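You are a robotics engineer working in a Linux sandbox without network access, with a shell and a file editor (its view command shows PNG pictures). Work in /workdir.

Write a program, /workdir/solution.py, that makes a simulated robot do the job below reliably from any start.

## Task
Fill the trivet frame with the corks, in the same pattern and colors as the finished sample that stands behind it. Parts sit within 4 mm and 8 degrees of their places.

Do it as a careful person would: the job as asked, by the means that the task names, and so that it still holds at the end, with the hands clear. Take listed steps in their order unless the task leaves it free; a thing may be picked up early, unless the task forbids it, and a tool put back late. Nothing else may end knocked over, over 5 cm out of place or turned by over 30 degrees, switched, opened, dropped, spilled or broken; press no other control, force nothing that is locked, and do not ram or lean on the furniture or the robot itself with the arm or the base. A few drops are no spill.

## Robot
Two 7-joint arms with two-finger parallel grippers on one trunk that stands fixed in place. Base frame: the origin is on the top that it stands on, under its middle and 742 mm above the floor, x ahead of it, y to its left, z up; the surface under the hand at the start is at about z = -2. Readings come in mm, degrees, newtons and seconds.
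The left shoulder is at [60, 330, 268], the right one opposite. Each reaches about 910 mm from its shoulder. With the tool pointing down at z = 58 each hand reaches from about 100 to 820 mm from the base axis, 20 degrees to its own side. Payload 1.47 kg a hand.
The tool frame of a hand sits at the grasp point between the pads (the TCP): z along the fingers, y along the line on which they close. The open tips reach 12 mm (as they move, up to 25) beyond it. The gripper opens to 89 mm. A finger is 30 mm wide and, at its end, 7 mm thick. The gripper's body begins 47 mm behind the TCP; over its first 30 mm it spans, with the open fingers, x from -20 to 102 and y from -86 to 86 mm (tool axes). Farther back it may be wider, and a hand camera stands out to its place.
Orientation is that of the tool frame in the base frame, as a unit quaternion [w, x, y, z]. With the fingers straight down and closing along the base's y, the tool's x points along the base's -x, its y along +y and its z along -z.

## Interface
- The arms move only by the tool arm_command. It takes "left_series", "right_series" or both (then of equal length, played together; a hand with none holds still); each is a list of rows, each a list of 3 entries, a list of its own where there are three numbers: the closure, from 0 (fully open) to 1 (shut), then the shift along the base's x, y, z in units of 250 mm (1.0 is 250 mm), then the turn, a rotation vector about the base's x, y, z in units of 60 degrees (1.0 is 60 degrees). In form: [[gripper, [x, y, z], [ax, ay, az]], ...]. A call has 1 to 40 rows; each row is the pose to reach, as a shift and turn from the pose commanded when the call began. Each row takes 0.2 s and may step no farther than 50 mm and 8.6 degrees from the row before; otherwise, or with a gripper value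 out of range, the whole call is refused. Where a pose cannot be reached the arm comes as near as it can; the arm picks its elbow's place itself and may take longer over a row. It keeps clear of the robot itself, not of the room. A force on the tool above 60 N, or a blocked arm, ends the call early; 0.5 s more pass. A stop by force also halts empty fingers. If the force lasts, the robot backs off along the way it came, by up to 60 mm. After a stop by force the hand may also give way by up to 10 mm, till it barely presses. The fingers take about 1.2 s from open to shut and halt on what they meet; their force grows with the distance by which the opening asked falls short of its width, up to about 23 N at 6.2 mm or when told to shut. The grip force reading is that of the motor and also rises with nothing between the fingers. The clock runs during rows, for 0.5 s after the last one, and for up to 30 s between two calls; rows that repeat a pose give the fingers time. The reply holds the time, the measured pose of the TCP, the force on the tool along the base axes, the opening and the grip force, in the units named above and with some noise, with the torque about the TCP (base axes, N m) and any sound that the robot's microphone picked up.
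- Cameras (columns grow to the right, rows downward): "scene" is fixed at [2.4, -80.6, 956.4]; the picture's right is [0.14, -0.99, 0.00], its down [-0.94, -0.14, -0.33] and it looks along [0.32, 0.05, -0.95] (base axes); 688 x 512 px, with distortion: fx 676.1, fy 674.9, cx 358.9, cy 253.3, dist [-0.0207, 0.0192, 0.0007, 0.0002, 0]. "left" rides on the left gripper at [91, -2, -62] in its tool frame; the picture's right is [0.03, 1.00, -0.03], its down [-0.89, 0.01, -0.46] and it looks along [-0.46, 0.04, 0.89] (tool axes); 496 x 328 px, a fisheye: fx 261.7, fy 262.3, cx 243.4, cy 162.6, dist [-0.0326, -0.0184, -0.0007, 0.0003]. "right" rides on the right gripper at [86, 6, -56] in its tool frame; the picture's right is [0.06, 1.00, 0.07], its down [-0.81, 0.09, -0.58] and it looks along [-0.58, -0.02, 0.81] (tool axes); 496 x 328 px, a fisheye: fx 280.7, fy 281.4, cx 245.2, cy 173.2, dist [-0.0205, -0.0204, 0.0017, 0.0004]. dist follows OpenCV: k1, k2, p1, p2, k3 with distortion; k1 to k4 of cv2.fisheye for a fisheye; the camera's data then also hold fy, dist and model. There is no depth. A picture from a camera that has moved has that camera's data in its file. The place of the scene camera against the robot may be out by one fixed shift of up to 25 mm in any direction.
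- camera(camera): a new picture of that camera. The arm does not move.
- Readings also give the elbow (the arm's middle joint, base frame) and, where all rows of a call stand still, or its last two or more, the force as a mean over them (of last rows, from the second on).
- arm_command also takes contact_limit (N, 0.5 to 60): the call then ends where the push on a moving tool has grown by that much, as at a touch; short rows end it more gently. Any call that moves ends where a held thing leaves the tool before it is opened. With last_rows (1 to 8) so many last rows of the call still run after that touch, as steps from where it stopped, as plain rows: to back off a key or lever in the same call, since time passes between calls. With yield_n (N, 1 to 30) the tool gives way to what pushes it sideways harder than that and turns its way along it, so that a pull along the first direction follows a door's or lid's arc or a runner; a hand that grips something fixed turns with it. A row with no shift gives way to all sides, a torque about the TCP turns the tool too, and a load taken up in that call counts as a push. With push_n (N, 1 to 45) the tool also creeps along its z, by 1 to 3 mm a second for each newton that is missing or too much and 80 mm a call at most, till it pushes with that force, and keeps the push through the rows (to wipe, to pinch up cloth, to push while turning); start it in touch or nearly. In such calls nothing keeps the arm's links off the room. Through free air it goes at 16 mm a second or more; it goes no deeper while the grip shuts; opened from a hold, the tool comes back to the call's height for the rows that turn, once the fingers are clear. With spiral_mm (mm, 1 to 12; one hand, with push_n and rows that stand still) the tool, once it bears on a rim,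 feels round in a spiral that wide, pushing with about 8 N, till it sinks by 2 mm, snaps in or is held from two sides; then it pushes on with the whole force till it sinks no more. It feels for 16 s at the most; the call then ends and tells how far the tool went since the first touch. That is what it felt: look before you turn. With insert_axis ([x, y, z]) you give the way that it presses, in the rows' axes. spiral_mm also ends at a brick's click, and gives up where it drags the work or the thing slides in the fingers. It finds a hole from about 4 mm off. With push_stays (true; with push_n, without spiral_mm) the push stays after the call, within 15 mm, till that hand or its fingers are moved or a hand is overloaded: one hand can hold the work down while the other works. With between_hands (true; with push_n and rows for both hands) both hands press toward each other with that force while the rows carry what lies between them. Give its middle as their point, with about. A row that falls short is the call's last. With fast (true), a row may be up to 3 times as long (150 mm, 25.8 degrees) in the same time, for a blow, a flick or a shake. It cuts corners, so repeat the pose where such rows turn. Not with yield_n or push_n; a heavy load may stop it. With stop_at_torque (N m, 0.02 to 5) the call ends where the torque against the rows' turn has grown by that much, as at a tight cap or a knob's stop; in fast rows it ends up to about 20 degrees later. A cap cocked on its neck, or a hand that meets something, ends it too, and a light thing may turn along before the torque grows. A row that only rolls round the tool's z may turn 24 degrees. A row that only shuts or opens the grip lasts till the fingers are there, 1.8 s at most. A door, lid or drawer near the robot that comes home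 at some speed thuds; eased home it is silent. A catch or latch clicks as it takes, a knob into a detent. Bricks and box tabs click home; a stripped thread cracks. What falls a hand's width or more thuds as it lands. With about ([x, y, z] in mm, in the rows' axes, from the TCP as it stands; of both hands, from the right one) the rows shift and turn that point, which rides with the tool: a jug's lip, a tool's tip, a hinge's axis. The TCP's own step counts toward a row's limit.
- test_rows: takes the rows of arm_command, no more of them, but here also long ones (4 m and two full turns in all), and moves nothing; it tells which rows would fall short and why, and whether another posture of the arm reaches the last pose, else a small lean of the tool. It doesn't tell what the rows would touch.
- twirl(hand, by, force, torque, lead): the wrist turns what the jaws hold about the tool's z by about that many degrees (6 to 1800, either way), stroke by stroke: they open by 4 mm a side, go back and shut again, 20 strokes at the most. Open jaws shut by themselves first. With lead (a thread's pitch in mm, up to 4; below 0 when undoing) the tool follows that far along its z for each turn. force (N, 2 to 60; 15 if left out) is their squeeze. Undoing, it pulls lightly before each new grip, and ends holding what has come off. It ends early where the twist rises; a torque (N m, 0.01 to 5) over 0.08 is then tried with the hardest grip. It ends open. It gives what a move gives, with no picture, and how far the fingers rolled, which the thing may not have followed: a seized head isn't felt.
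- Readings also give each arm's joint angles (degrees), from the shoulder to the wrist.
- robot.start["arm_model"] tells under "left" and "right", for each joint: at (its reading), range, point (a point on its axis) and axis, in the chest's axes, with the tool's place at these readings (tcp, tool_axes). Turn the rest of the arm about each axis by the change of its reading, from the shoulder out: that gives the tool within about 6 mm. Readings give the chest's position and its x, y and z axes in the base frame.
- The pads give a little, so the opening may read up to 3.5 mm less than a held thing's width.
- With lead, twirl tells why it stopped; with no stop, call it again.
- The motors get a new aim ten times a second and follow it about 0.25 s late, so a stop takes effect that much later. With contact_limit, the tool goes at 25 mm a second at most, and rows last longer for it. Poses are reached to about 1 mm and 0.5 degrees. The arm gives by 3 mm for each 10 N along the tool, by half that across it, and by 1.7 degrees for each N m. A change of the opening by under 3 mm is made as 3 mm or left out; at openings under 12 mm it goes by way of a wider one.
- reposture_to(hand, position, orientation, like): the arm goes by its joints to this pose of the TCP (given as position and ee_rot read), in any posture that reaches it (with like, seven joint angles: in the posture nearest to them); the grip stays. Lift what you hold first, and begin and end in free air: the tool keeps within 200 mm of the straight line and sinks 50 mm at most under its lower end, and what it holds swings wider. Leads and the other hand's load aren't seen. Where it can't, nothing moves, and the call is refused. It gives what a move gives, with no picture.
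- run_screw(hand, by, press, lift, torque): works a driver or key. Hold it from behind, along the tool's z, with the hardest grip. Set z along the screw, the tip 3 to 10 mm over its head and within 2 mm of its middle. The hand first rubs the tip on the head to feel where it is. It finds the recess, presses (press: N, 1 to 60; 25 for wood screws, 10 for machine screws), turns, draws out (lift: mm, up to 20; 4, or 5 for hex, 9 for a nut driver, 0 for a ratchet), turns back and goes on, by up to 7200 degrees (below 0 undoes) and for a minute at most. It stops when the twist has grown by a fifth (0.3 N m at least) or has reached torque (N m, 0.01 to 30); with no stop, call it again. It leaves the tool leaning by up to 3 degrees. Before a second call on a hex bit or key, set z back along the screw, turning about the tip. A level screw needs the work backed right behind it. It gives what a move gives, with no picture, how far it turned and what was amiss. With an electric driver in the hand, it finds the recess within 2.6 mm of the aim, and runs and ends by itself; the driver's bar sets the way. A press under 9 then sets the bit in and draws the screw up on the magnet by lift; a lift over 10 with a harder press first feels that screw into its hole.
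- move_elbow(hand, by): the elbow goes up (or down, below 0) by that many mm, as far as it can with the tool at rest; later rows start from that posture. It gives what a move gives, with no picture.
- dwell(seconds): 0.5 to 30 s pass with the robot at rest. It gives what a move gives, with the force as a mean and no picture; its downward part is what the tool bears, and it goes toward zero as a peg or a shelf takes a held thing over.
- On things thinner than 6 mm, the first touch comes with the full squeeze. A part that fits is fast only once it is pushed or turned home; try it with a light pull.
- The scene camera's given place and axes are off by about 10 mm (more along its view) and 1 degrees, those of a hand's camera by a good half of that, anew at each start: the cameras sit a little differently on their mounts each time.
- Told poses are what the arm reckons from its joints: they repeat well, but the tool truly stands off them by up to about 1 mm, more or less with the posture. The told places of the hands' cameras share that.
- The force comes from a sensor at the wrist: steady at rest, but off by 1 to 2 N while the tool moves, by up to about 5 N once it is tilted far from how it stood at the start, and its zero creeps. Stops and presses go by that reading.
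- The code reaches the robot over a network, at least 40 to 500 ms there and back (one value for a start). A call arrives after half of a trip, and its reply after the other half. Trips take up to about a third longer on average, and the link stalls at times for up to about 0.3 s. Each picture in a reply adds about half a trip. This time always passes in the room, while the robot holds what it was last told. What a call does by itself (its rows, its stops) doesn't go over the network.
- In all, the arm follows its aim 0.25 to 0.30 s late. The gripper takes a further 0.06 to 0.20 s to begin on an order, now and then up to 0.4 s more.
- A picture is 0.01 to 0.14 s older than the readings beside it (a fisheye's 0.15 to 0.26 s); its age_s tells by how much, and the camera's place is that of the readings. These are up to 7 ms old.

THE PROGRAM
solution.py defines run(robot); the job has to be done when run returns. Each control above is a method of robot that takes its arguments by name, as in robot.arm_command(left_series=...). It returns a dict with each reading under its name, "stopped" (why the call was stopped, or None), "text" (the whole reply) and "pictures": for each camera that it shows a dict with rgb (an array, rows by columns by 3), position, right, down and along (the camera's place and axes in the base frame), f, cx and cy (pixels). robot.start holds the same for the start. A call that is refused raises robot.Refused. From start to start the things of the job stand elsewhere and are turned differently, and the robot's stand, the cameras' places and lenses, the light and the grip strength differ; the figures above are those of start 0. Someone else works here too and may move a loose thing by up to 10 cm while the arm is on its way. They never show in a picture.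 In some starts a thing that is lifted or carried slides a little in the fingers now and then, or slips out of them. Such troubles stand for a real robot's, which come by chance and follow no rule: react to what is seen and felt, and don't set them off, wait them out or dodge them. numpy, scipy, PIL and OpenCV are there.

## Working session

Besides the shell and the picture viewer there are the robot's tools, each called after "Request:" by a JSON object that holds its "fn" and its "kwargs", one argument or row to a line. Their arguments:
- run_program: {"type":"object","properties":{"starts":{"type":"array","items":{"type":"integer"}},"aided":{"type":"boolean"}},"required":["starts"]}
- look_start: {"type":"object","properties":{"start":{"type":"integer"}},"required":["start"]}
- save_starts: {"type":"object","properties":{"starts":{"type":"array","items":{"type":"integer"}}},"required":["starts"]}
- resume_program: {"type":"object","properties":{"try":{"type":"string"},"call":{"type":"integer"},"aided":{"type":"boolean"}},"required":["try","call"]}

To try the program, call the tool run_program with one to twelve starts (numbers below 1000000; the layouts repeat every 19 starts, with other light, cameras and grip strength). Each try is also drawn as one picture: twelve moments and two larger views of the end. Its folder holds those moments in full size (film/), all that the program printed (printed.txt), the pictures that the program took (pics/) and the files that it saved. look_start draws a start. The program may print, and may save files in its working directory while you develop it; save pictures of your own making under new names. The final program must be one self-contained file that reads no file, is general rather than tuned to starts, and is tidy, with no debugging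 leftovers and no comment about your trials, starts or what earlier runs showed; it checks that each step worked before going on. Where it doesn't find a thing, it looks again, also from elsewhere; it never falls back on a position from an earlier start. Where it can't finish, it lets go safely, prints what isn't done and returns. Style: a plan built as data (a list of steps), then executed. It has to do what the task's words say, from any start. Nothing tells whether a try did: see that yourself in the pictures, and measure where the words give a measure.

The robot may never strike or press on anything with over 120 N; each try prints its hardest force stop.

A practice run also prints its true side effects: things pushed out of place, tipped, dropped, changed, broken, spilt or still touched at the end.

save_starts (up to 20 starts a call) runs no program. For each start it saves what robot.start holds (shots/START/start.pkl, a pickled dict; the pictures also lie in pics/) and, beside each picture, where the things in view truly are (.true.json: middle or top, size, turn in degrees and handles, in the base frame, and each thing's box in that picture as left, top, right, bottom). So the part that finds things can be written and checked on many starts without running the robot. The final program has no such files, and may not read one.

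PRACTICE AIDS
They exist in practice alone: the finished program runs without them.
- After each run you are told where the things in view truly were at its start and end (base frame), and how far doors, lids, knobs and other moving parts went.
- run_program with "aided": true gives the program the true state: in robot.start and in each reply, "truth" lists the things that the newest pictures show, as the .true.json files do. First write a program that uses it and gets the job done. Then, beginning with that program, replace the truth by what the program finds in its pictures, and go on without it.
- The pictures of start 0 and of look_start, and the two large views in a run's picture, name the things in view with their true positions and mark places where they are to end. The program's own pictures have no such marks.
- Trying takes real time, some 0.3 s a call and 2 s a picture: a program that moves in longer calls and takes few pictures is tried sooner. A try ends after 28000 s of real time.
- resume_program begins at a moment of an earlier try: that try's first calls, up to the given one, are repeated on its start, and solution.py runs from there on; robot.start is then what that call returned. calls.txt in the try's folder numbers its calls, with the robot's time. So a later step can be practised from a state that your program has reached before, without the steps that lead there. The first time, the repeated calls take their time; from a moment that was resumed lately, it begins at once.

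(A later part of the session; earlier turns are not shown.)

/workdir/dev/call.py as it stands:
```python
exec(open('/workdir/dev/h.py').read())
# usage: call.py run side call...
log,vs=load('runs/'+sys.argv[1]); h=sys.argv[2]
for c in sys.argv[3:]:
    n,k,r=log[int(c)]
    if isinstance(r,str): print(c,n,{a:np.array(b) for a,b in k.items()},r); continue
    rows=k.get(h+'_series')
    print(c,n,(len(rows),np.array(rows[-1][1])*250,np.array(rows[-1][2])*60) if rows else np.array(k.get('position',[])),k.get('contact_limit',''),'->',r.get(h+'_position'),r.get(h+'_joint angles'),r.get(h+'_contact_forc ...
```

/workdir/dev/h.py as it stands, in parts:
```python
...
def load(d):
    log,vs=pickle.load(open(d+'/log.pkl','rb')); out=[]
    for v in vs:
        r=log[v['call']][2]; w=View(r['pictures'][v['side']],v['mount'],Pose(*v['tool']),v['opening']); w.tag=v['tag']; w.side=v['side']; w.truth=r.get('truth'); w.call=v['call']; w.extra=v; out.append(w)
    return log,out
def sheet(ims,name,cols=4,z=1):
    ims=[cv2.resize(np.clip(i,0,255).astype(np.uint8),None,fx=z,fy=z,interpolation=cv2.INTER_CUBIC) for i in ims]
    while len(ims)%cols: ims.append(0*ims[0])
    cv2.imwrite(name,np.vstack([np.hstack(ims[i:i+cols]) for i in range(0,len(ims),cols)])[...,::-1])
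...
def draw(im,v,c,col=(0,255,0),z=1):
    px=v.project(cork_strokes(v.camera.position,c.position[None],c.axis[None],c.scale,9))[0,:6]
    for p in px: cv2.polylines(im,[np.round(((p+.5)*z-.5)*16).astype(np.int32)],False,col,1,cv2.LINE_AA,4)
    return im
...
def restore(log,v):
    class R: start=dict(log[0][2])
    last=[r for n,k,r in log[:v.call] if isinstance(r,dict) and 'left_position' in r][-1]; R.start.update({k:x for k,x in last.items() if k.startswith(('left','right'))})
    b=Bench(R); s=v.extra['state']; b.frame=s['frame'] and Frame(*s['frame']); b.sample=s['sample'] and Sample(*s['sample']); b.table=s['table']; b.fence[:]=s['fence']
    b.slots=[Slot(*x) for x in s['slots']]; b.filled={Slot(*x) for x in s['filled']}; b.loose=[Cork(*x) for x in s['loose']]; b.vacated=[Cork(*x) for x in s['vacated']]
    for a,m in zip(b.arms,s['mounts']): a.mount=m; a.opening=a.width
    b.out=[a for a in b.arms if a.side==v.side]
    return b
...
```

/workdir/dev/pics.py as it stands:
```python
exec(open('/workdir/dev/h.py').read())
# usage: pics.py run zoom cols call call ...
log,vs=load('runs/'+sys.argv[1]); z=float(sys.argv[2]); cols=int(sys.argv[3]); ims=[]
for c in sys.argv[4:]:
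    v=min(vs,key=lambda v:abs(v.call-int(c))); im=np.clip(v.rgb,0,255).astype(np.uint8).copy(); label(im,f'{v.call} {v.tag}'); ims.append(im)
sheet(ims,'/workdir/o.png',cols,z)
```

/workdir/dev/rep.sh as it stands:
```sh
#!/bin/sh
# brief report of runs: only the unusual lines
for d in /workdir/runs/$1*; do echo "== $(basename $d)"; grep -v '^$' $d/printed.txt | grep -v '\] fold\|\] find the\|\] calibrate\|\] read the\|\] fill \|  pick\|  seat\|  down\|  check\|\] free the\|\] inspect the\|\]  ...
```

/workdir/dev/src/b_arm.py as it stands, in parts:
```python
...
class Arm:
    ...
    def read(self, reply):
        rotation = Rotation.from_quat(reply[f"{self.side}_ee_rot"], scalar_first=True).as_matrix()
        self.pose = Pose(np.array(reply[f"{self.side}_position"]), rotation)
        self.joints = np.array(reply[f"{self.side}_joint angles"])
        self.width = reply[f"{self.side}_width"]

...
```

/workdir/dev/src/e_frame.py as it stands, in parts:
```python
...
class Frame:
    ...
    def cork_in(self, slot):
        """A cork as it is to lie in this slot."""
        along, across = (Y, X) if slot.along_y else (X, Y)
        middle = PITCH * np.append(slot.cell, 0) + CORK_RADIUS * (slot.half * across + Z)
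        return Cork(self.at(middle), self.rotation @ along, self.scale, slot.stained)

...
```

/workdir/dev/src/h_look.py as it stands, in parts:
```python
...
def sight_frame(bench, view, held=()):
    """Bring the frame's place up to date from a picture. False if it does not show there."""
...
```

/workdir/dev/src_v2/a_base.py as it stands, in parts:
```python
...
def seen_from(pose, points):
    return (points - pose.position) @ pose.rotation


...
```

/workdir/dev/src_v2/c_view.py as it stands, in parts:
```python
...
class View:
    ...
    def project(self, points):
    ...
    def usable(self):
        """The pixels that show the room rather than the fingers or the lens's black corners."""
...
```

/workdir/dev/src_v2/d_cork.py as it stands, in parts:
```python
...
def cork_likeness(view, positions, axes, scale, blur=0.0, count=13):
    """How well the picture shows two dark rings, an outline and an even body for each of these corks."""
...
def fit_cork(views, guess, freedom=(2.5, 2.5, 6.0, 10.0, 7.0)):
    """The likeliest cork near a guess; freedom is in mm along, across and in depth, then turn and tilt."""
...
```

Request:
{"fn": "run_program", "kwargs": {
  "starts": [96,100,101,102,103,104,109,113]
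}}

```text
start 96: the program ran to its end; ended at 890 s after 421 calls; force stops 0; side effects: none; picture: runs/015_start96/film.png
truly, at the start (base frame, mm): trivet frame middle [351.0, 196.0, 5.0], turned -77.0 degrees; plain cork middle [475.0, 401.0, 12.0], turned 98.0 degrees; plain cork middle [464.0, 482.0, 12.0], turned 98.0 degrees; stained cork middle [482.0, -100.0, 12.0], turned 113.0 degrees; stained cork middle [450.0, -24.0, 12.0], turned 113.0 degrees; plain cork middle [420.0, 391.0, 12.0], turned 95.0 degrees; plain cork middle [409.0, 474.0, 12.0], turned 98.0 degrees; stained cork middle [440.0, -126.0, 15.0], turned -134.0 degrees; stained cork middle [394.0, -27.0, 15.0], turned -160.0 degrees; plain cork middle [365.0, 387.0, 12.0], turned 98.0 degrees; plain cork middle [356.0, 455.0, 12.0], turned 99.0 degrees; stained cork middle [388.0, -140.0, 12.0], turned 113.0 degrees; stained cork middle [356.0, -65.0, 12.0], turned 113.0 degrees; plain cork middle [310.0, 380.0, 12.0], turned -83.0 degrees; plain cork middle [297.0, 470.0, 12.0], turned 95.0 degrees; stained cork middle [341.0, -160.0, 12.0], turned 113.0 degrees
truly, at the end (base frame, mm): trivet frame middle [351.0, 196.0, 5.0], turned -77.0 degrees; plain cork middle [398.0, 256.0, 16.0], turned 103.0 degrees; plain cork middle [362.0, 199.0, 15.0], turned 103.0 degrees; stained cork middle [365.0, 138.0, 16.0], turned -167.0 degrees; stained cork middle [307.0, 174.0, 15.0], turned 14.0 degrees; plain cork middle [340.0, 193.0, 15.0], turned 102.0 degrees; plain cork middle [375.0, 251.0, 16.0], turned 103.0 degrees; stained cork middle [396.0, 217.0, 15.0], turned -166.0 degrees; stained cork middle [338.0, 253.0, 16.0], turned -167.0 degrees; plain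 cork middle [326.0, 140.0, 15.0], turned 104.0 degrees; plain cork middle [304.0, 135.0, 15.0], turned 104.0 degrees; stained cork middle [360.0, 160.0, 15.0], turned -167.0 degrees; stained cork middle [302.0, 195.0, 15.0], turned -165.0 degrees; plain cork middle [303.0, 234.0, 15.0], turned -77.0 degrees; plain cork middle [281.0, 229.0, 15.0], turned 104.0 degrees; stained cork middle [400.0, 196.0, 15.0], turned -166.0 degrees

start 100: the program ran to its end; ended at 1040 s after 408 calls; force stops 0; side effects: none; picture: runs/015_start100/film.png
truly, at the start (base frame, mm): trivet frame middle [263.0, 133.0, 7.0], turned -105.0 degrees; plain cork middle [389.0, 265.0, 15.0], turned 79.0 degrees; plain cork middle [403.0, 339.0, 15.0], turned 79.0 degrees; stained cork middle [355.0, -230.0, 14.0], turned 85.0 degrees; stained cork middle [362.0, -164.0, 14.0], turned -95.0 degrees; plain cork middle [335.0, 275.0, 15.0], turned 79.0 degrees; plain cork middle [349.0, 350.0, 15.0], turned 79.0 degrees; stained cork middle [300.0, -225.0, 14.0], turned 85.0 degrees; stained cork middle [306.0, -156.0, 14.0], turned 85.0 degrees; plain cork middle [280.0, 286.0, 15.0], turned 79.0 degrees; plain cork middle [295.0, 360.0, 15.0], turned 79.0 degrees; stained cork middle [245.0, -221.0, 14.0], turned 85.0 degrees; stained cork middle [251.0, -151.0, 14.0], turned 85.0 degrees; plain cork middle [226.0, 297.0, 15.0], turned 79.0 degrees; plain cork middle [241.0, 371.0, 15.0], turned 79.0 degrees; stained cork middle [183.0, -231.0, 17.0], turned -151.0 degrees
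truly, at the end (base frame, mm): trivet frame middle [263.0, 133.0, 7.0], turned -105.0 degrees; plain cork middle [251.0, 136.0, 18.0], turned 75.0 degrees; plain cork middle [312.0, 171.0, 18.0], turned -106.0 degrees; stained cork middle [247.0, 74.0, 18.0], turned -14.0 degrees; stained cork middle [273.0, 169.0, 18.0], turned 165.0 degrees; plain cork middle [240.0, 189.0, 18.0], turned 75.0 degrees; plain cork middle [217.0, 196.0, 18.0], turned 75.0 degrees; stained cork middle [307.0, 109.0, 18.0], turned -15.0 degrees; stained cork middle [214.0, 134.0, 18.0], turned 165.0 degrees; plain cork middle [214.0, 95.0, 18.0], turned 74.0 degrees; plain cork middle [192.0, 101.0, 18.0], turned 75.0 degrees; stained cork middle [253.0, 96.0, 18.0], turned 165.0 degrees; stained cork middle [218.0, 156.0, 18.0], turned 165.0 degrees; plain cork middle [275.0, 130.0, 18.0], turned 75.0 degrees; plain cork middle [334.0, 165.0, 18.0], turned -104.0 degrees; stained cork middle [313.0, 131.0, 18.0], turned -15.0 degrees

start 101: the program ran to its end; ended at 845 s after 405 calls; force stops 0; side effects: none; picture: runs/015_start101/film.png
truly, at the start (base frame, mm): trivet frame middle [244.0, 3.0, 5.0], turned -112.0 degrees; plain cork middle [395.0, 182.0, 12.0], turned 74.0 degrees; plain cork middle [418.0, 260.0, 12.0], turned 74.0 degrees; stained cork middle [452.0, -295.0, 4.0], turned 77.0 degrees; stained cork middle [341.0, -175.0, 12.0], turned 86.0 degrees; plain cork middle [343.0, 197.0, 12.0], turned 74.0 degrees; plain cork middle [366.0, 275.0, 12.0], turned 74.0 degrees; stained cork middle [286.0, -255.0, 12.0], turned 86.0 degrees; stained cork middle [291.0, -179.0, 12.0], turned 86.0 degrees; plain cork middle [291.0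, 212.0, 12.0], turned 74.0 degrees; plain cork middle [314.0, 290.0, 12.0], turned 74.0 degrees; stained cork middle [238.0, -252.0, 12.0], turned 86.0 degrees; stained cork middle [243.0, -176.0, 12.0], turned 86.0 degrees; plain cork middle [247.0, 211.0, 14.0], turned 65.0 degrees; plain cork middle [263.0, 306.0, 12.0], turned 74.0 degrees; stained cork middle [189.0, -249.0, 12.0], turned 86.0 degrees
truly, at the end (base frame, mm): trivet frame middle [254.0, 58.0, 5.0], turned -113.0 degrees; plain cork middle [201.0, 28.0, 16.0], turned 67.0 degrees; plain cork middle [326.0, 81.0, 16.0], turned 67.0 degrees; stained cork middle [303.0, 49.0, 16.0], turned 157.0 degrees; stained cork middle [268.0, 94.0, 16.0], turned 157.0 degrees; plain cork middle [217.0, 126.0, 16.0], turned 67.0 degrees; plain cork middle [264.0, 54.0, 16.0], turned 67.0 degrees; stained cork middle [277.0, 113.0, 16.0], turned 157.0 degrees; stained cork middle [206.0, 67.0, 16.0], turned 158.0 degrees; plain cork middle [180.0, 37.0, 16.0], turned 67.0 degrees; plain cork middle [243.0, 63.0, 16.0], turned 67.0 degrees; stained cork middle [240.0, 24.0, 16.0], turned -23.0 degrees; stained cork middle [214.0, 88.0, 16.0], turned 157.0 degrees; plain cork middle [239.0, 117.0, 16.0], turned 67.0 degrees; plain cork middle [306.0, 89.0, 16.0], turned 68.0 degrees; stained cork middle [293.0, 30.0, 16.0], turned 157.0 degrees

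start 102: the program ran to its end; ended at 1159 s after 501 calls; force stops 1, the hardest at 94 N; side effects: none; picture: runs/015_start102/film.png
truly, at the start (base frame, mm): trivet frame middle [287.0, 94.0, 9.0], turned 166.0 degrees; plain cork middle [479.0, 256.0, 16.0], turned 93.0 degrees; plain cork middle [490.0, 409.0, 8.0], turned -166.0 degrees; stained cork middle [428.0, -251.0, 15.0], turned 82.0 degrees; stained cork middle [439.0, -170.0, 15.0], turned 82.0 degrees; plain cork middle [431.0, 253.0, 16.0], turned 93.0 degrees; plain cork middle [427.0, 327.0, 16.0], turned 93.0 degrees; stained cork middle [376.0, -244.0, 15.0], turned 82.0 degrees; stained cork middle [387.0, -163.0, 15.0], turned 82.0 degrees; plain cork middle [383.0, 251.0, 16.0], turned 93.0 degrees; plain cork middle [379.0, 324.0, 16.0], turned 93.0 degrees; stained cork middle [324.0, -237.0, 15.0], turned 82.0 degrees; stained cork middle [334.0, -156.0, 15.0], turned 82.0 degrees; plain cork middle [335.0, 248.0, 16.0], turned 93.0 degrees; plain cork middle [331.0, 322.0, 16.0], turned 93.0 degrees; stained cork middle [271.0, -229.0, 15.0], turned 82.0 degrees
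truly, at the end (base frame, mm): trivet frame middle [287.0, 94.0, 9.0], turned 166.0 degrees; plain cork middle [321.0, 22.0, 20.0], turned -13.0 degrees; plain cork middle [349.0, 143.0, 20.0], turned 166.0 degrees; stained cork middle [325.0, 86.0, 20.0], turned 76.0 degrees; stained cork middle [347.0, 80.0, 20.0], turned 76.0 degrees; plain cork middle [230.0, 69.0, 20.0], turned -14.0 degrees; plain cork middle [290.0, 106.0, 20.0], turned 166.0 degrees; stained cork middle [264.0, 49.0, 20.0], turned 77.0 degrees; stained cork middle [310.0, 140.0, 20.0], turned 76.0 degrees; plain cork middle [223.0, 46.0, 20.0], turned 166.0 degrees; plain cork middle [247.0, 143.0, 20.0], turned 166.0 degrees; stained cork middle [287.0, 42.0, 20.0], turned 76.0 degrees; stained cork middle [227.0, 109.0, 20.0], turned 76.0 degrees; plain cork middle [253.0, 166.0, 20.0], turned 166.0 degrees; plain cork middle [285.0, 83.0, 20.0], turned 166.0 degrees; stained cork middle [288.0, 146.0, 20.0], turned 77.0 degrees

start 103: the program ran to its end; ended at 960 s after 421 calls; force stops 0; side effects: none; picture: runs/015_start103/film.png
truly, at the start (base frame, mm): trivet frame middle [274.0, 149.0, 7.0], turned -110.0 degrees; plain cork middle [445.0, 312.0, 14.0], turned 71.0 degrees; plain cork middle [463.0, 367.0, 14.0], turned -108.0 degrees; stained cork middle [443.0, -170.0, 14.0], turned 67.0 degrees; stained cork middle [470.0, -103.0, 14.0], turned 69.0 degrees; plain cork middle [446.0, 225.0, 6.0], turned 68.0 degrees; plain cork middle [414.0, 390.0, 14.0], turned 75.0 degrees; stained cork middle [393.0, -148.0, 14.0], turned 69.0 degrees; stained cork middle [419.0, -83.0, 14.0], turned 69.0 degrees; plain cork middle [345.0, 350.0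, 14.0], turned 71.0 degrees; plain cork middle [366.0, 415.0, 14.0], turned 71.0 degrees; stained cork middle [342.0, -128.0, 14.0], turned 69.0 degrees; stained cork middle [367.0, -63.0, 14.0], turned 69.0 degrees; plain cork middle [292.0, 364.0, 14.0], turned 71.0 degrees; plain cork middle [315.0, 432.0, 14.0], turned 71.0 degrees; stained cork middle [290.0, -108.0, 14.0], turned 68.0 degrees
truly, at the end (base frame, mm): trivet frame middle [274.0, 149.0, 7.0], turned -110.0 degrees; plain cork middle [290.0, 95.0, 18.0], turned 70.0 degrees; plain cork middle [342.0, 172.0, 17.0], turned 70.0 degrees; stained cork middle [312.0, 124.0, 17.0], turned -20.0 degrees; stained cork middle [320.0, 143.0, 17.0], turned -20.0 degrees; plain cork middle [236.0, 211.0, 17.0], turned 69.0 degrees; plain cork middle [226.0, 119.0, 18.0], turned 70.0 degrees; stained cork middle [254.0, 97.0, 17.0], turned -21.0 degrees; stained cork middle [293.0, 202.0, 18.0], turned 159.0 degrees; plain cork middle [258.0, 204.0, 18.0], turned 69.0 degrees; plain cork middle [205.0, 126.0, 17.0], turned 70.0 degrees; stained cork middle [235.0, 175.0, 18.0], turned 159.0 degrees; stained cork middle [286.0, 181.0, 17.0], turned -20.0 degrees; plain cork middle [284.0, 145.0, 17.0], turned 71.0 degrees; plain cork middle [264.0, 153.0, 17.0], turned 71.0 degrees; stained cork middle [261.0, 117.0, 18.0], turned -21.0 degrees

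start 104: the program ran to its end; ended at 904 s after 454 calls; force stops 2, the hardest at 236 N; side effects: none; picture: runs/015_start104/film.png
truly, at the start (base frame, mm): trivet frame middle [290.0, 115.0, 6.0], turned -46.0 degrees; plain cork middle [438.0, 334.0, 13.0], turned 66.0 degrees; plain cork middle [469.0, 403.0, 13.0], turned 66.0 degrees; stained cork middle [362.0, -198.0, 13.0], turned 62.0 degrees; stained cork middle [403.0, -125.0, 13.0], turned 61.0 degrees; plain cork middle [391.0, 354.0, 13.0], turned 66.0 degrees; plain cork middle [422.0, 424.0, 13.0], turned 66.0 degrees; stained cork middle [320.0, -175.0, 13.0], turned 63.0 degrees; stained cork middle [355.0, -109.0, 13.0], turned 62.0 degrees; plain cork middle [343.0, 375.0, 13.0], turned 66.0 degrees; plain cork middle [374.0, 445.0, 13.0], turned 66.0 degrees; stained cork middle [277.0, -152.0, 13.0], turned 62.0 degrees; stained cork middle [313.0, -86.0, 13.0], turned 62.0 degrees; plain cork middle [296.0, 396.0, 13.0], turned 66.0 degrees; plain cork middle [327.0, 466.0, 13.0], turned 64.0 degrees; stained cork middle [233.0, -118.0, 15.0], turned 3.0 degrees
truly, at the end (base frame, mm): trivet frame middle [290.0, 115.0, 6.0], turned -46.0 degrees; plain cork middle [298.0, 187.0, 17.0], turned 134.0 degrees; plain cork middle [347.0, 106.0, 17.0], turned 136.0 degrees; stained cork middle [315.0, 89.0, 17.0], turned 44.0 degrees; stained cork middle [316.0, 155.0, 17.0], turned -137.0 degrees; plain cork middle [283.0, 173.0, 17.0], turned 134.0 degrees; plain cork middle [282.0, 107.0, 17.0], turned 135.0 degrees; stained cork middle [330.0, 140.0, 17.0], turned 42.0 degrees; stained cork middle [263.0, 75.0, 17.0], turned 44.0 degrees; plain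 cork middle [217.0, 108.0, 17.0], turned 134.0 degrees; plain cork middle [297.0, 122.0, 17.0], turned 135.0 degrees; stained cork middle [249.0, 91.0, 17.0], turned 44.0 degrees; stained cork middle [250.0, 155.0, 17.0], turned 44.0 degrees; plain cork middle [231.0, 123.0, 17.0], turned 134.0 degrees; plain cork middle [281.0, 43.0, 17.0], turned 134.0 degrees; stained cork middle [329.0, 74.0, 17.0], turned 44.0 degrees

start 109: the program ran to its end; ended at 1263 s after 555 calls; force stops 8, the hardest at 93 N; side effects: none; picture: runs/015_start109/film.png
truly, at the start (base frame, mm): trivet frame middle [299.0, 56.0, 2.0], turned -63.0 degrees; plain cork middle [501.0, 273.0, 10.0], turned 77.0 degrees; plain cork middle [518.0, 345.0, 10.0], turned 77.0 degrees; stained cork middle [417.0, -228.0, 9.0], turned 83.0 degrees; stained cork middle [426.0, -150.0, 9.0], turned 83.0 degrees; plain cork middle [449.0, 291.0, 10.0], turned -101.0 degrees; plain cork middle [466.0, 363.0, 10.0], turned 78.0 degrees; stained cork middle [365.0, -222.0, 9.0], turned 83.0 degrees; stained cork middle [374.0, -144.0, 9.0], turned 83.0 degrees; plain cork middle [394.0, 298.0, 10.0], turned -105.0 degrees; plain cork middle [411.0, 370.0, 10.0], turned 79.0 degrees; stained cork middle [319.0, -204.0, 11.0], turned 105.0 degrees; stained cork middle [318.0, -133.0, 11.0], turned -75.0 degrees; plain cork middle [341.0, 311.0, 10.0], turned 77.0 degrees; plain cork middle [358.0, 383.0, 10.0], turned -101.0 degrees; stained cork middle [262.0, -189.0, 11.0], turned 160.0 degrees
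truly, at the end (base frame, mm): trivet frame middle [299.0, 56.0, 2.0], turned -63.0 degrees; plain cork middle [355.0, 30.0, 13.0], turned 117.0 degrees; plain cork middle [375.0, 40.0, 13.0], turned 117.0 degrees; stained cork middle [337.0, 87.0, 13.0], turned 27.0 degrees; stained cork middle [316.0, 23.0, 13.0], turned 27.0 degrees; plain cork middle [331.0, 126.0, 13.0], turned -63.0 degrees; plain cork middle [267.0, -15.0, 13.0], turned 117.0 degrees; stained cork middle [250.0, 43.0, 13.0], turned 27.0 degrees; stained cork middle [261.0, 24.0, 13.0], turned -152.0 degrees; plain cork middle [244.0, 82.0, 13.0], turned -63.0 degrees; plain cork middle [310.0, 61.0, 13.0], turned 117.0 degrees; stained cork middle [347.0, 67.0, 13.0], turned 27.0 degrees; stained cork middle [282.0, 89.0, 13.0], turned 27.0 degrees; plain cork middle [311.0, 116.0, 13.0], turned 117.0 degrees; plain cork middle [289.0, 51.0, 13.0], turned -62.0 degrees; stained cork middle [326.0, 3.0, 13.0], turned 27.0 degrees

start 113: the program ran to its end; ended at 735 s after 361 calls; force stops 0; side effects: none; picture: runs/015_start113/film.png
truly, at the start (base frame, mm): trivet frame middle [267.0, 220.0, 6.0], turned -79.0 degrees; plain cork middle [407.0, 462.0, 12.0], turned 99.0 degrees; plain cork middle [398.0, 520.0, 12.0], turned 99.0 degrees; stained cork middle [352.0, -86.0, 13.0], turned 87.0 degrees; stained cork middle [357.0, -4.0, 13.0], turned 87.0 degrees; plain cork middle [357.0, 445.0, 12.0], turned 100.0 degrees; plain cork middle [344.0, 523.0, 12.0], turned 99.0 degrees; stained cork middle [297.0, -93.0, 13.0], turned 87.0 degrees; stained cork middle [303.0, 0.0, 13.0], turned 87.0 degrees; plain cork middle [303.0, 449.0, 12.0],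 turned 100.0 degrees; plain cork middle [292.0, 514.0, 12.0], turned 99.0 degrees; stained cork middle [244.0, -79.0, 13.0], turned 87.0 degrees; stained cork middle [249.0, 3.0, 13.0], turned 87.0 degrees; plain cork middle [251.0, 436.0, 12.0], turned 99.0 degrees; plain cork middle [230.0, 502.0, 15.0], turned -85.0 degrees; stained cork middle [190.0, -76.0, 13.0], turned -94.0 degrees
truly, at the end (base frame, mm): trivet frame middle [267.0, 220.0, 6.0], turned -79.0 degrees; plain cork middle [319.0, 281.0, 17.0], turned 101.0 degrees; plain cork middle [295.0, 277.0, 17.0], turned 100.0 degrees; stained cork middle [218.0, 199.0, 17.0], turned -169.0 degrees; stained cork middle [255.0, 281.0, 17.0], turned 11.0 degrees; plain cork middle [195.0, 257.0, 17.0], turned 102.0 degrees; plain cork middle [278.0, 221.0, 17.0], turned 101.0 degrees; stained cork middle [315.0, 241.0, 17.0], turned 11.0 degrees; stained cork middle [214.0, 222.0, 17.0], turned 11.0 degrees; plain cork middle [254.0, 217.0, 17.0], turned 101.0 degrees; plain cork middle [218.0, 263.0, 17.0], turned 102.0 degrees; stained cork middle [279.0, 159.0, 17.0], turned 11.0 degrees; stained cork middle [274.0, 182.0, 17.0], turned -169.0 degrees; plain cork middle [215.0, 158.0, 17.0], turned 101.0 degrees; plain cork middle [314.0, 177.0, 17.0], turned -79.0 degrees; stained cork middle [318.0, 218.0, 17.0], turned 11.0 degrees
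```

```bash
cd /workdir; dev/rep.sh 015 190 40
```

```text
== 015_start100
[59]     boards [(([286.4, 322.1,   5. ]), 290, 153, 0.93), (([ 277.7, -190.6,    5. ]), 234, 147, 0.9)] 13
[73]     corks Counter({(False, True): 10, (True, True): 8, (True, False): 2})
[191]   the left arm cannot go straight there
[203]     inspect 7 weakest [9.5 8.2 7.8] strays [] 0.94
[268]   the cork is not seen to lie in its slot
[272]     inspect 11 weakest [9.7 8.8 7.8] strays [] 0.81
[274]   the right arm has no clear way there
[279]     inspect 10 weakest [8.5 8.3 7.8] strays [(([-49.6,  -8.5,  11.5]), ([-1.,  0.,  0.]), 9.2)] 0.91
[283]     roll right True [-0.1 -0.3  0.1] [ 0.1 -4.9 -1.2]
[284]       end [-3.4  1.2 -0.3]
[290]     inspect 11 weakest [8.2 8.2 7.9] strays [] 0.89
[389]     not as expected [ 393.7 -184.9   10.3] 5.5
[403]   the cork is not seen to lie in its slot
[407]     inspect 18 weakest [8.  7.8 6.9] strays [] 0.82
[408] Done: the frame is filled like the sample.
[408] cpu 151
== 015_start101
[21] the left camera's sightings of the frame disagree; looking again
[77]     boards [(([303.3, 248.3,   3.5]), 281, 166, 0.93), (([ 270.1, -215.2,    3.5]), 205, 151, 0.94)] 13
[90]     corks Counter({(False, True): 10, (True, True): 9, (True, False): 1})
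[404]     inspect 18 weakest [7.  6.9 6.4] strays [] 0.84
[405] Done: the frame is filled like the sample.
[405] cpu 99
== 015_start102
[56]     boards [(([382.5, 289.2,   6.4]), 258, 153, 0.93), (([ 357.3, -196.3,    6.4]), 225, 169, 0.92)] 21
[79] the left arm fell short of its aim
[92]   # reposture_to ['stopped (left hand): the force on the tool passed its limit at 94 N (the readings are from after the stop)']
[92] the left arm was stopped on its way
[113]     corks Counter({(True, True): 9, (False, True): 8, (False, False): 3, (True, False): 2})
[242]   #REFUSED reposture_to it found no way there; nothing moved
[242]   the right arm: it found no way there; nothing moved
[247]     inspect 8 weakest [9.1 7.4 6.3] strays [] 0.94
[250]     not as expected [478.1 253.5  11.4] 6.2
[290]     boards [(([380.3, 288. ,   6.4]), 254, 152, 0.94), (([ 356.2, -197.4,    6.4]), 226, 166, 0.94)] 11
[311]   #REFUSED reposture_to it found no way there; nothing moved
[311] the right arm: it found no way there; nothing moved
[319]     corks Counter({(True, True): 9, (True, False): 2, (False, False): 2})
[436]   the cork is not seen to lie in its slot
[440]     inspect 14 weakest [6.6 6.5 6.4] strays [(([-50.6,  -8.7,  11.8]), ([ 1., -0., -0.]), 8.2)] 0.86
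[444]     roll left True [ 0.   0.2 -0.3] [ 5.2  0.5 -1.4]
[445]       end [-5.7  0.7 -0.7]
[451]     inspect 15 weakest [6.8 6.6 6.6] strays [] 0.9
[500]     inspect 18 weakest [6.9 6.4 6.1] strays [] 0.92
[501] Done: the frame is filled like the sample.
[501] cpu 171
== 015_start103
[58]     boards [(([353.6, 378.8,   6.5]), 279, 145, 0.94), (([ 381.6, -104.4,    6.5]), 231, 142, 0.93)] 25
[71]     corks Counter({(False, True): 10, (True, True): 8, (True, False): 1})
[182]   the cork is not seen to lie in its slot
[186]     inspect 7 weakest [9.6 9.  8.8] strays [] 0.9
[304]   the cork is not seen to lie in its slot
[308]     inspect 12 weakest [8.1 7.7 7.6] strays [(([ 0.6, 45.3, 10.1]), ([-1., -0.,  0.]), 7.6)] 0.74
[312]     roll right True [ 0.4  0.3 -0.1] [ -8.1 -18.1   0.1]
[313]       end [-18.   -0.1  -0.4]
[314]   the right arm fell short of its aim
[319]     inspect 13 weakest [8.2 8.1 7.8] strays [] 0.74
[420]     inspect 18 weakest [7.9 7.6 7. ] strays [] 0.73
[421] Done: the frame is filled like the sample.
[421] cpu 132
== 015_start104
[56]     boards [(([ 315.5, -124.5,    5.6]), 200, 149, 0.9), (([359.4, 408.1,   5.6]), 271, 154, 0.93)] 21
[87] the right arm has no clear way there
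[89] the left arm was stopped on its way
[90] the left arm fell short of its aim
[97]   # reposture_to ['stopped (left hand): the force on the tool passed its limit at 236 N (the readings are from after the stop); the commanded pose is now the measured on']
[97] the left arm was stopped on its way
[98]   # reposture_to ['stopped (left hand): the force on the tool passed its limit at 81 N (the readings are from after the stop)']
[98] the left arm was stopped on its way
[101] the right arm has no clear way there
[121]     corks Counter({(False, True): 9, (True, True): 8, (True, False): 3, (False, False): 1})
[251]   the cork is not seen to lie in its slot
[255]     inspect 6 weakest [8.2 7.7 7. ] strays [(([-53.3, -45.6,   9.4]), ([-0.,  1., -0.]), 7.7)] 0.87
[259]     roll left True [ 0.3 -0.6 -0.2] [-3.6 -3.9  1.6]
[260]       end [ 4.9 -0.5 -0.5]
[266]     inspect 7 weakest [8.5 8.4 6.7] strays [] 0.87
[453]     inspect 18 weakest [7.6 7.5 7.2] strays [] 0.89
[454] Done: the frame is filled like the sample.
[454] cpu 111
== 015_start109
[57]     boards [(([ 342.5, -179.9,   -0.1]), 223, 156, 0.93), (([403.1, 335.3,  -0.1]), 285, 154, 0.92)] 12
[71]     corks Counter({(False, True): 10, (True, True): 9, (True, False): 2})
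[266]   the cork is not seen to lie in its slot
[270]     inspect 9 weakest [8.4 7.7 7.3] strays [(([-0.8, 40.2, 11.3]), ([ 1., -0., -0.]), 7.3)] 0.89
[274]     roll left True [ 0.3 -0.4 -0.4] [ 3.5 -3.4 -0.9]
[275]       end [ 4.7 -1.1 -0.8]
[281]     inspect 10 weakest [7.8 7.7 5. ] strays [(([ 0. , 42.3, 11.4]), ([ 1., -0.,  0.]), 7.7)] 0.84
[285]     roll left True [ 0.1 -0.4 -0.2] [ 4.  -7.9 -0.9]
[286]       end [ 8.7 -0.5 -0.3]
[292]     inspect 11 weakest [8.5 7.8 5.1] strays [] 0.89
[367]   # arm_command ['stopped in row 8 (left hand): the held thing left the tool']
[367]   the left arm was stopped on its way
[372]     inspect 15 weakest [7.6 7.1 5.1] strays [] 0.9
[408]   the fingers met something on their way down
[414]     inspect 16 weakest [7.9 7.8 7.3] strays [] 0.89
[423]     boards [(([ 342.9, -179.5,   -0.1]), 222, 158, 0.94), (([401.6, 332. ,  -0.1]), 286, 153, 0.95)] 12
[444]   #REFUSED reposture_to it found no way there; nothing moved
[444] the right arm: it found no way there; nothing moved
[460]   # reposture_to ['stopped (left hand): the force on the tool passed its limit at 89 N (the readings are from after the stop)']
[460] the left arm was stopped on its way
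[460]     corks Counter({(True, True): 2})
[460]   no fitting cork can be taken
[465]     inspect 17 weakest [7.6 7.3 5.1] strays [] 0.91
[498]     inspect 17 weakest [7.7 7.7 7.4] strays [] 0.88
[507]     boards [(([ 343.7, -181.2,   -0.1]), 221, 156, 0.94), (([403.3, 333.7,  -0.1]), 288, 150, 0.94)] 15
[530]   # reposture_to ["stopped (left hand): the arm was blocked (arm near the robot's body)"]
[530] the left arm was stopped on its way
[541]   # reposture_to ['stopped (left hand): the force on the tool passed its limit at 85 N (the readings are from after the stop)']
[541] the left arm was stopped on its way
[542]   # reposture_to ['stopped (left hand): the force on the tool passed its limit at 88 N (the readings are from after the stop)']
[542] the left arm was stopped on its way
[543]   # reposture_to ['stopped (left hand): the force on the tool passed its limit at 77 N (the readings are from after the stop)']
[543] the left arm was stopped on its way
[544]   # reposture_to ['stopped (left hand): the force on the tool passed its limit at 73 N (the readings are from after the stop)']
[544] the left arm was stopped on its way
[545]   # reposture_to ['stopped (left hand): the force on the tool passed its limit at 76 N (the readings are from after the stop)']
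[545] the left arm was stopped on its way
[548]   # reposture_to ['stopped (left hand): the force on the tool passed its limit at 60 N (the readings are from after the stop)']
[548] the left arm was stopped on its way
[549]   # reposture_to ['stopped (left hand): the force on the tool passed its limit at 93 N (the readings are from after the stop)']
== 015_start113
[62]     boards [(([296.7, 479.5,   3. ]), 275, 146, 0.93), (([276.7, -42.1,   3. ]), 224, 169, 0.9)] 19
[75]     corks Counter({(True, True): 10, (False, True): 10})
[94]     not as expected [230.5 501.9  16.2] 6.2
[164]   # arm_command ['stopped in row 1 (left hand): the held thing left the tool']
[164]   the cork slipped out
[170]     inspect 6 weakest [8.5 7.7 6.8] strays [] 0.9
[306]   # arm_command ['stopped in row 16 (right hand): the held thing left the tool']
[306]   the right arm was stopped on its way
[311]     inspect 15 weakest [7.3 6.8 6.4] strays [] 0.88
[360]     inspect 18 weakest [6.8 6.3 6.1] strays [] 0.93
[361] Done: the frame is filled like the sample.
[361] cpu 109
== 015_start96
[59]     boards [(([358.4, 427.7,   2.3]), 288, 168, 0.93), (([395.3, -91.4,   2.3]), 218, 163, 0.94)] 11
[93]     corks Counter({(True, True): 11, (False, True): 7, (False, False): 2, (True, False): 1})
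[193]   the fingers met something on their way down
[198]     inspect 5 weakest [7.1 6.  5.3] strays [] 0.9
[413]   #REFUSED reposture_to it found no way there; nothing moved
[413] the right arm: it found no way there; nothing moved
[420]     inspect 18 weakest [6.8 6.7 6.6] strays [] 0.91
[421] Done: the frame is filled like the sample.
[421] cpu 102
```

```bash
cd /workdir && export OMP_NUM_THREADS=1; python dev/call.py 015_start102 left 79 92 | cut -c1-250; python dev/call.py 015_start104 left 89 90 96 97 98 | cut -c1-250;  python dev/call.py 015_start109 left 408 460 530 541 542 543 548 549| cut -c1-250; grep -v '^$' runs/015_start109/printed.txt | sed -n '/^\[36[0-9]\]/,$p' | sed 's/array//g' | grep -v "reposture_to\|stopped on its way" | cut -c1-190;  python dev/pics.py 015_start109 1 3 370 406 412 463 496 553
```

```text
79 arm_command (4, array([  0.  ,   0.  , -64.29]), array([0., 0., 0.]))  -> [-2.9, -118.7, 379.6] [94.1, 15.9, 5.0, 70.1, -1.0, 114.2, -0.6] [0.2, 0.3, 0.2] 88.8 ['ached as far as the arm can: row 2 (row 2: the arm would meet the other arm; short by
92 reposture_to [ 86.23 608.36 407.12]  -> [219.8, 610.6, 404.0] [-59.7, -20.9, 0.6, 107.5, -1.5, 101.4, -66.1] [-0.5, -2.9, 0.5] 88.8 ['ol passed its limit at 94 N (the readings are from after the stop); the commanded pose is now the measured one']
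89 reposture_to [681.78 240.11 343.7 ]  -> [674.8, 246.9, 339.9] [59.4, 29.3, -69.1, 84.1, 32.0, 68.9, 163.2] [-41.0, 6.5, -2.9] 88.8 []
90 arm_command (3, array([ 0.,  0., 45.]), array([0., 0., 0.]))  -> [675.3, 238.3, 374.0] [55.5, 29.4, -67.2, 76.3, 31.8, 75.4, 163.9] [-40.0, -0.2, -18.4] 88.3 []
96 reposture_to [ 319.9 -329.8  520. ]  -> [320.2, 330.0, 520.1] [0.0, -28.4, 0.1, 93.2, -0.1, 115.1, 0.1] [0.1, -0.4, 0.1] 88.8 []
97 reposture_to [701.33 156.09 343.7 ]  -> [621.7, 220.3, 422.1] [8.6, 13.0, 3.2, 71.8, -1.1, 84.4, 45.2] [-1.1, 1.2, 1.7] 88.8 ['l passed its limit at 236 N (the readings are from after the stop); the commanded pose is now the measured one']
98 reposture_to [660.   461.11 355.63]  -> [624.6, 223.0, 413.6] [9.0, 11.6, 3.1, 75.5, -3.0, 80.9, 44.5] [-0.2, -0.9, -0.7] 88.8 ['ol passed its limit at 81 N (the readings are from after the stop); the commanded pose is now the measured one']
408 arm_command (11, array([-10.6 ,   2.94, -19.05]), array([0., 0., 0.])) 2.5 -> [349.9, -55.7, 26.1] [44.1, 38.6, 2.6, 96.9, 14.1, 71.6, -156.9] [1.2, -0.4, 0.4] 50.3 ["l changed by as much as was asked; the commanded pose now lies on the row's lin
460 reposture_to [-30.   663.35 349.85]  -> [182.4, 629.3, 416.3] [-65.4, -27.5, -1.6, 111.9, -0.8, 94.9, -38.0] [-0.9, -3.3, 0.2] 88.4 ['ol passed its limit at 89 N (the readings are from after the stop); the commanded pose is now the measured one']
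530 reposture_to [-152.19  326.18  328.75]  -> [5.9, 18.2, 420.3] [118.2, -15.6, -19.3, 98.8, 3.3, 111.3, -15.1] [1.6, -0.5, -0.2] 88.4 ["opped (left hand): the arm was blocked (arm near the robot's body); the commanded pose is now the measured one"]
541 reposture_to [-57.32 627.36 344.54]  -> [140.0, 625.4, 409.3] [-72.9, -26.2, -1.0, 111.1, -0.9, 100.1, -44.0] [0.3, -3.4, 0.9] 88.4 ['ol passed its limit at 85 N (the readings are from after the stop); the commanded pose is now the measured one']
542 reposture_to [140.83 645.83 349.85]  -> [163.7, 615.5, 396.8] [-70.1, -34.3, 4.3, 120.7, -5.4, 90.8, -16.5] [-0.6, 0.0, -3.0] 85.2 ['ol passed its limit at 88 N (the readings are from after the stop); the commanded pose is now the measured one']
543 reposture_to [ 67.5  645.83 349.85]  -> [161.8, 612.0, 389.5] [-71.8, -38.6, 6.4, 125.7, -6.2, 86.6, 8.2] [0.4, -0.4, -1.0] 85.2 ['ol passed its limit at 77 N (the readings are from after the stop); the commanded pose is now the measured one']
548 reposture_to [540.   663.33 349.85]  -> [-17.1, 628.7, 360.3] [-100.4, -32.6, -2.8, 124.9, -1.6, 87.6, -60.7] [0.4, -0.6, 0.1] 77.5 ['ol passed its limit at 60 N (the readings are from after the stop); the commanded pose is now the measured one']
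549 reposture_to [556.63 617.89 337.93]  -> [-8.6, 630.1, 351.7] [-95.5, -38.4, -6.5, 131.3, -1.7, 80.9, -55.0] [1.0, -0.7, -1.8] 77.5 ['ol passed its limit at 93 N (the readings are from after the stop); the commanded pose is now the measured one']
[362]     pick left [ 426.  -150.2    8.5] 9.7 z [ 0.  0. -1.] True [ 0.   0.  27.5] 57
[367]   # arm_command ['stopped in row 8 (left hand): the held thing left the tool; the commanded pose is now the measured one']
[367] free the hand
[367] inspect the frame
[372]     inspect 15 weakest [7.6 7.1 5.1] strays [] 0.9
[372] fill stained slot B of cell (1, 0)
[375]     pick left [ 416.9 -227.9    9. ] 9.8 z [ 0.  0. -1.] True [ 0.   0.  27.5] 57
[382]     seat ((1, 0), 1) held [ 0.1 -0.2 28. ] 7.6 frame [298.7  55.8   1.7] 27.1 0.72 off [ 0.2  0.4 30.7] z [ 0.  0. -1.]
[384]       down True height 4.9 off [ 0.3 -0.1  0.6]
[388]       check [-0.6 -0.5  1.7] 0.4 7.0 0.61
[388] fill stained slot A of cell (0, -1)
[391]     pick left [ 262.  -189.2   12.1] 9.7 z [ 0.  0. -1.] True [ 0.   0.  27.5] 57
[397]     seat ((0, -1), -1) held [ 0.8  0.3 28.3] 7.5 frame [298.2  56.2   1.7] 26.9 0.76 off [-1.4  0.  30.5] z [ 0.  0. -1.]
[399]       down True height 3.9 off [-0.3  0.4  0.1]
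[403]       check [0.5 0.1 0.4] 0.4 8.9 0.88
[403] fill stained slot B of cell (0, -1)
[406]     pick left [330.8 -50.2   1.6] 9.0 z [-0.5  0.1 -0.9] True [ 5.  -0.  27.5] 51
[408]   the fingers met something on their way down
[408] free the hand
[409] inspect the frame
[414]     inspect 16 weakest [7.9 7.8 7.3] strays [] 0.89
[414] fill plain slot A of cell (-1, -1)
[423]     boards [(([ 342.9, -179.5,   -0.1]), 222, 158, 0.94), (([401.6, 332. ,  -0.1]), 286, 153, 0.95)] 12
[444] the right arm: it found no way there; nothing moved
[460]     corks Counter({(True, True): 2})
[460]   no fitting cork can be taken
[460] free the hand
[460] inspect the frame
[465]     inspect 17 weakest [7.6 7.3 5.1] strays [] 0.91
[465] fill stained slot B of cell (0, -1)
[468]     pick left [331.1 -49.9   1.4] 7.2 z [ 0.  0. -1.] False [-5.  0. 22.] 34
[482]     pick left [ 270.2 -132.9    8.2] 9.2 z [ 0.  0. -1.] True [ 0.   0.  27.5] 57
[488]     seat ((0, -1), 1) held [ 0.3  0.  27.2] 7.0 frame [298.5  56.1   1.6] 27.0 0.85 off [-0.6  0.4 30.3] z [ 0.  0. -1.]
[490]       down True height 4.8 off [-0.4 -0.1  0. ]
[494]       check [ 0.1  0.7 -0.1] 1.6 6.9 0.91
[494] inspect the frame
[498]     inspect 17 weakest [7.7 7.7 7.4] strays [] 0.88
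[498] fill plain slot A of cell (-1, -1)
[507]     boards [(([ 343.7, -181.2,   -0.1]), 221, 156, 0.94), (([403.3, 333.7,  -0.1]), 288, 150, 0.94)] 15
[549]     corks Counter({(True, True): 1})
[549]   no fitting cork can be taken
[549] free the hand
[549] inspect the frame
[554]     inspect 18 weakest [7.6 7.2 5.3] strays [] 0.9
[554] fold the left arm away
[555] fold the right arm away
[555] Done: the frame is filled like the sample.
[555] cpu 214
```

View /workdir/o.png

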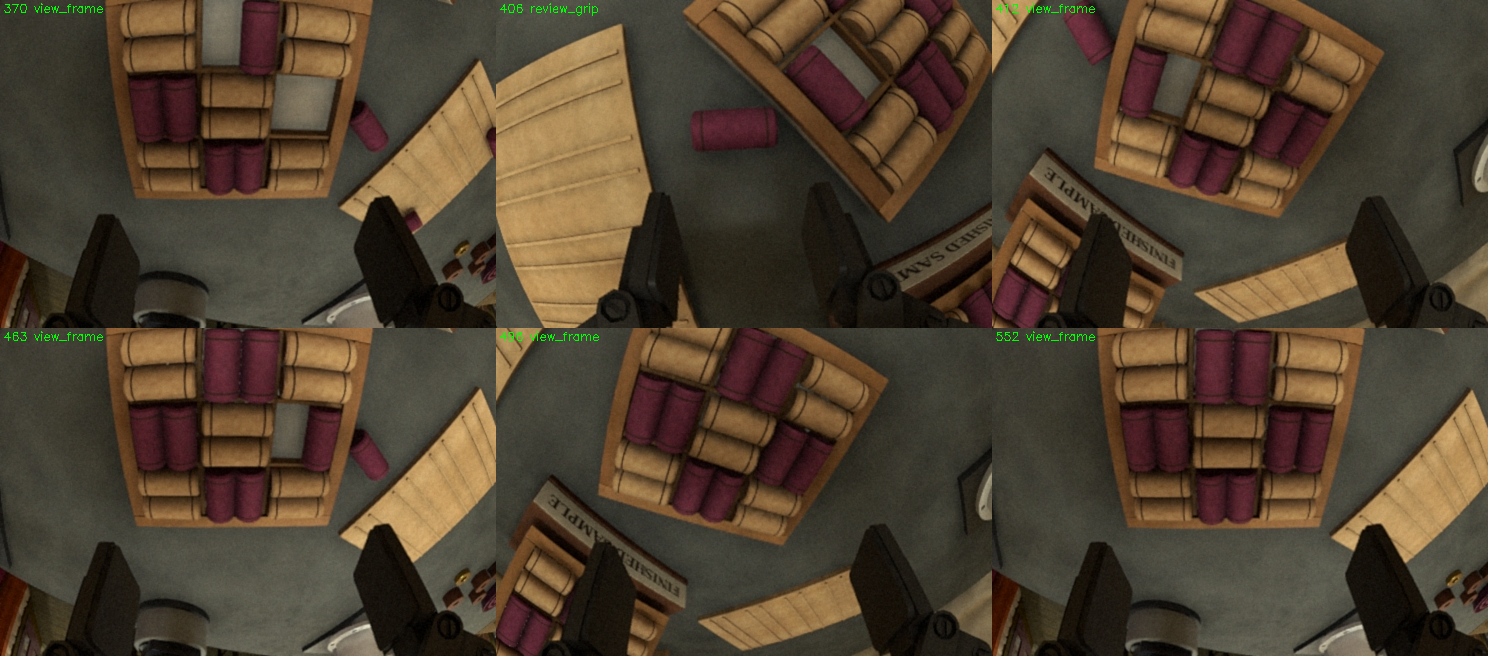

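View /workdir/runs/015_start109/film.png

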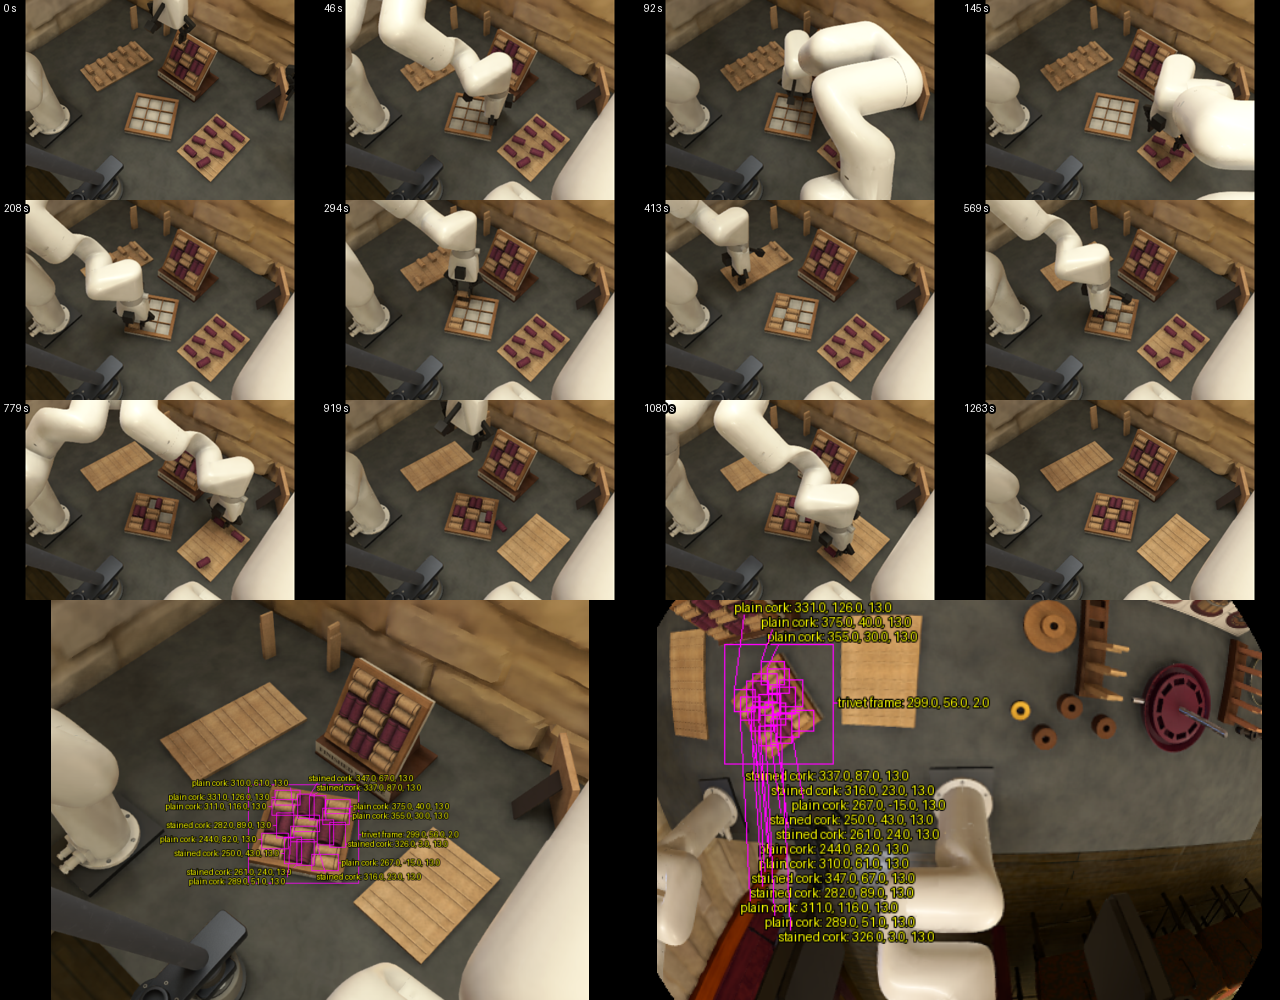

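```bash
cd /workdir
export OMP_NUM_THREADS=1 OPENBLAS_NUM_THREADS=1 && cat > /tmp/a.py <<'EOF'
exec(open('/workdir/dev/h.py').read())
ims=[]
for run,cs,cell in (('015_start109',(496,498),(-1,-1)),('015_start96',(196,198),None)):
    log,vs=load('runs/'+run); views=[v for v in vs if v.call in cs]; b=restore(log,views[0])
    for v in views: sight_frame(b,v)
    fits={s:fit_cork(views,b.frame.cork_in(s),(2,2,4,6,7)) for s in b.slots}
    s=min((s for s in b.filled),key=lambda s:fits[s].likeness); c=fits[s]
    print(s,c.likeness,seen_from(b.frame,c.position)-seen_from(b.frame,b.frame.cork_in(s).position),[cork_likeness(v,c.position[None],c.axis[None],c.scale) for v in views],[fit_cork([v],b.frame.cork_in(s),(2,2,4,6,7)).likeness for v in views])
    for v in views:
        im=cv2.resize(np.clip(v.rgb*(0.6+0.6*v.usable[...,None]),0,255).astype(np.uint8),None,fx=3,fy=3,interpolation=cv2.INTER_CUBIC); draw(im,v,c,z=3)
        im=np.pad(im,((200,200),(200,200),(0,0))); x,y=(v.project(c.position)*3).astype(int)+200; ims.append(im[y-170:y+170,x-170:x+170])
sheet(ims,'o.png',4)
EOF
python /tmp/a.py
```

```text
Slot(cell=(-1, -1), half=-1, stained=False, along_y=True) 3.7130211488527216 [-0.86 -0.61  0.48] [array([3.21]), array([4.2])] [3.8109785913679604, 4.320393895729955]
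Slot(cell=(-1, 1), half=-1, stained=False, along_y=True) 4.114033594967282 [-0.7  -0.27  0.98] [array([2.56]), array([5.65])] [3.8115372141932067, 6.045849739051981]
```

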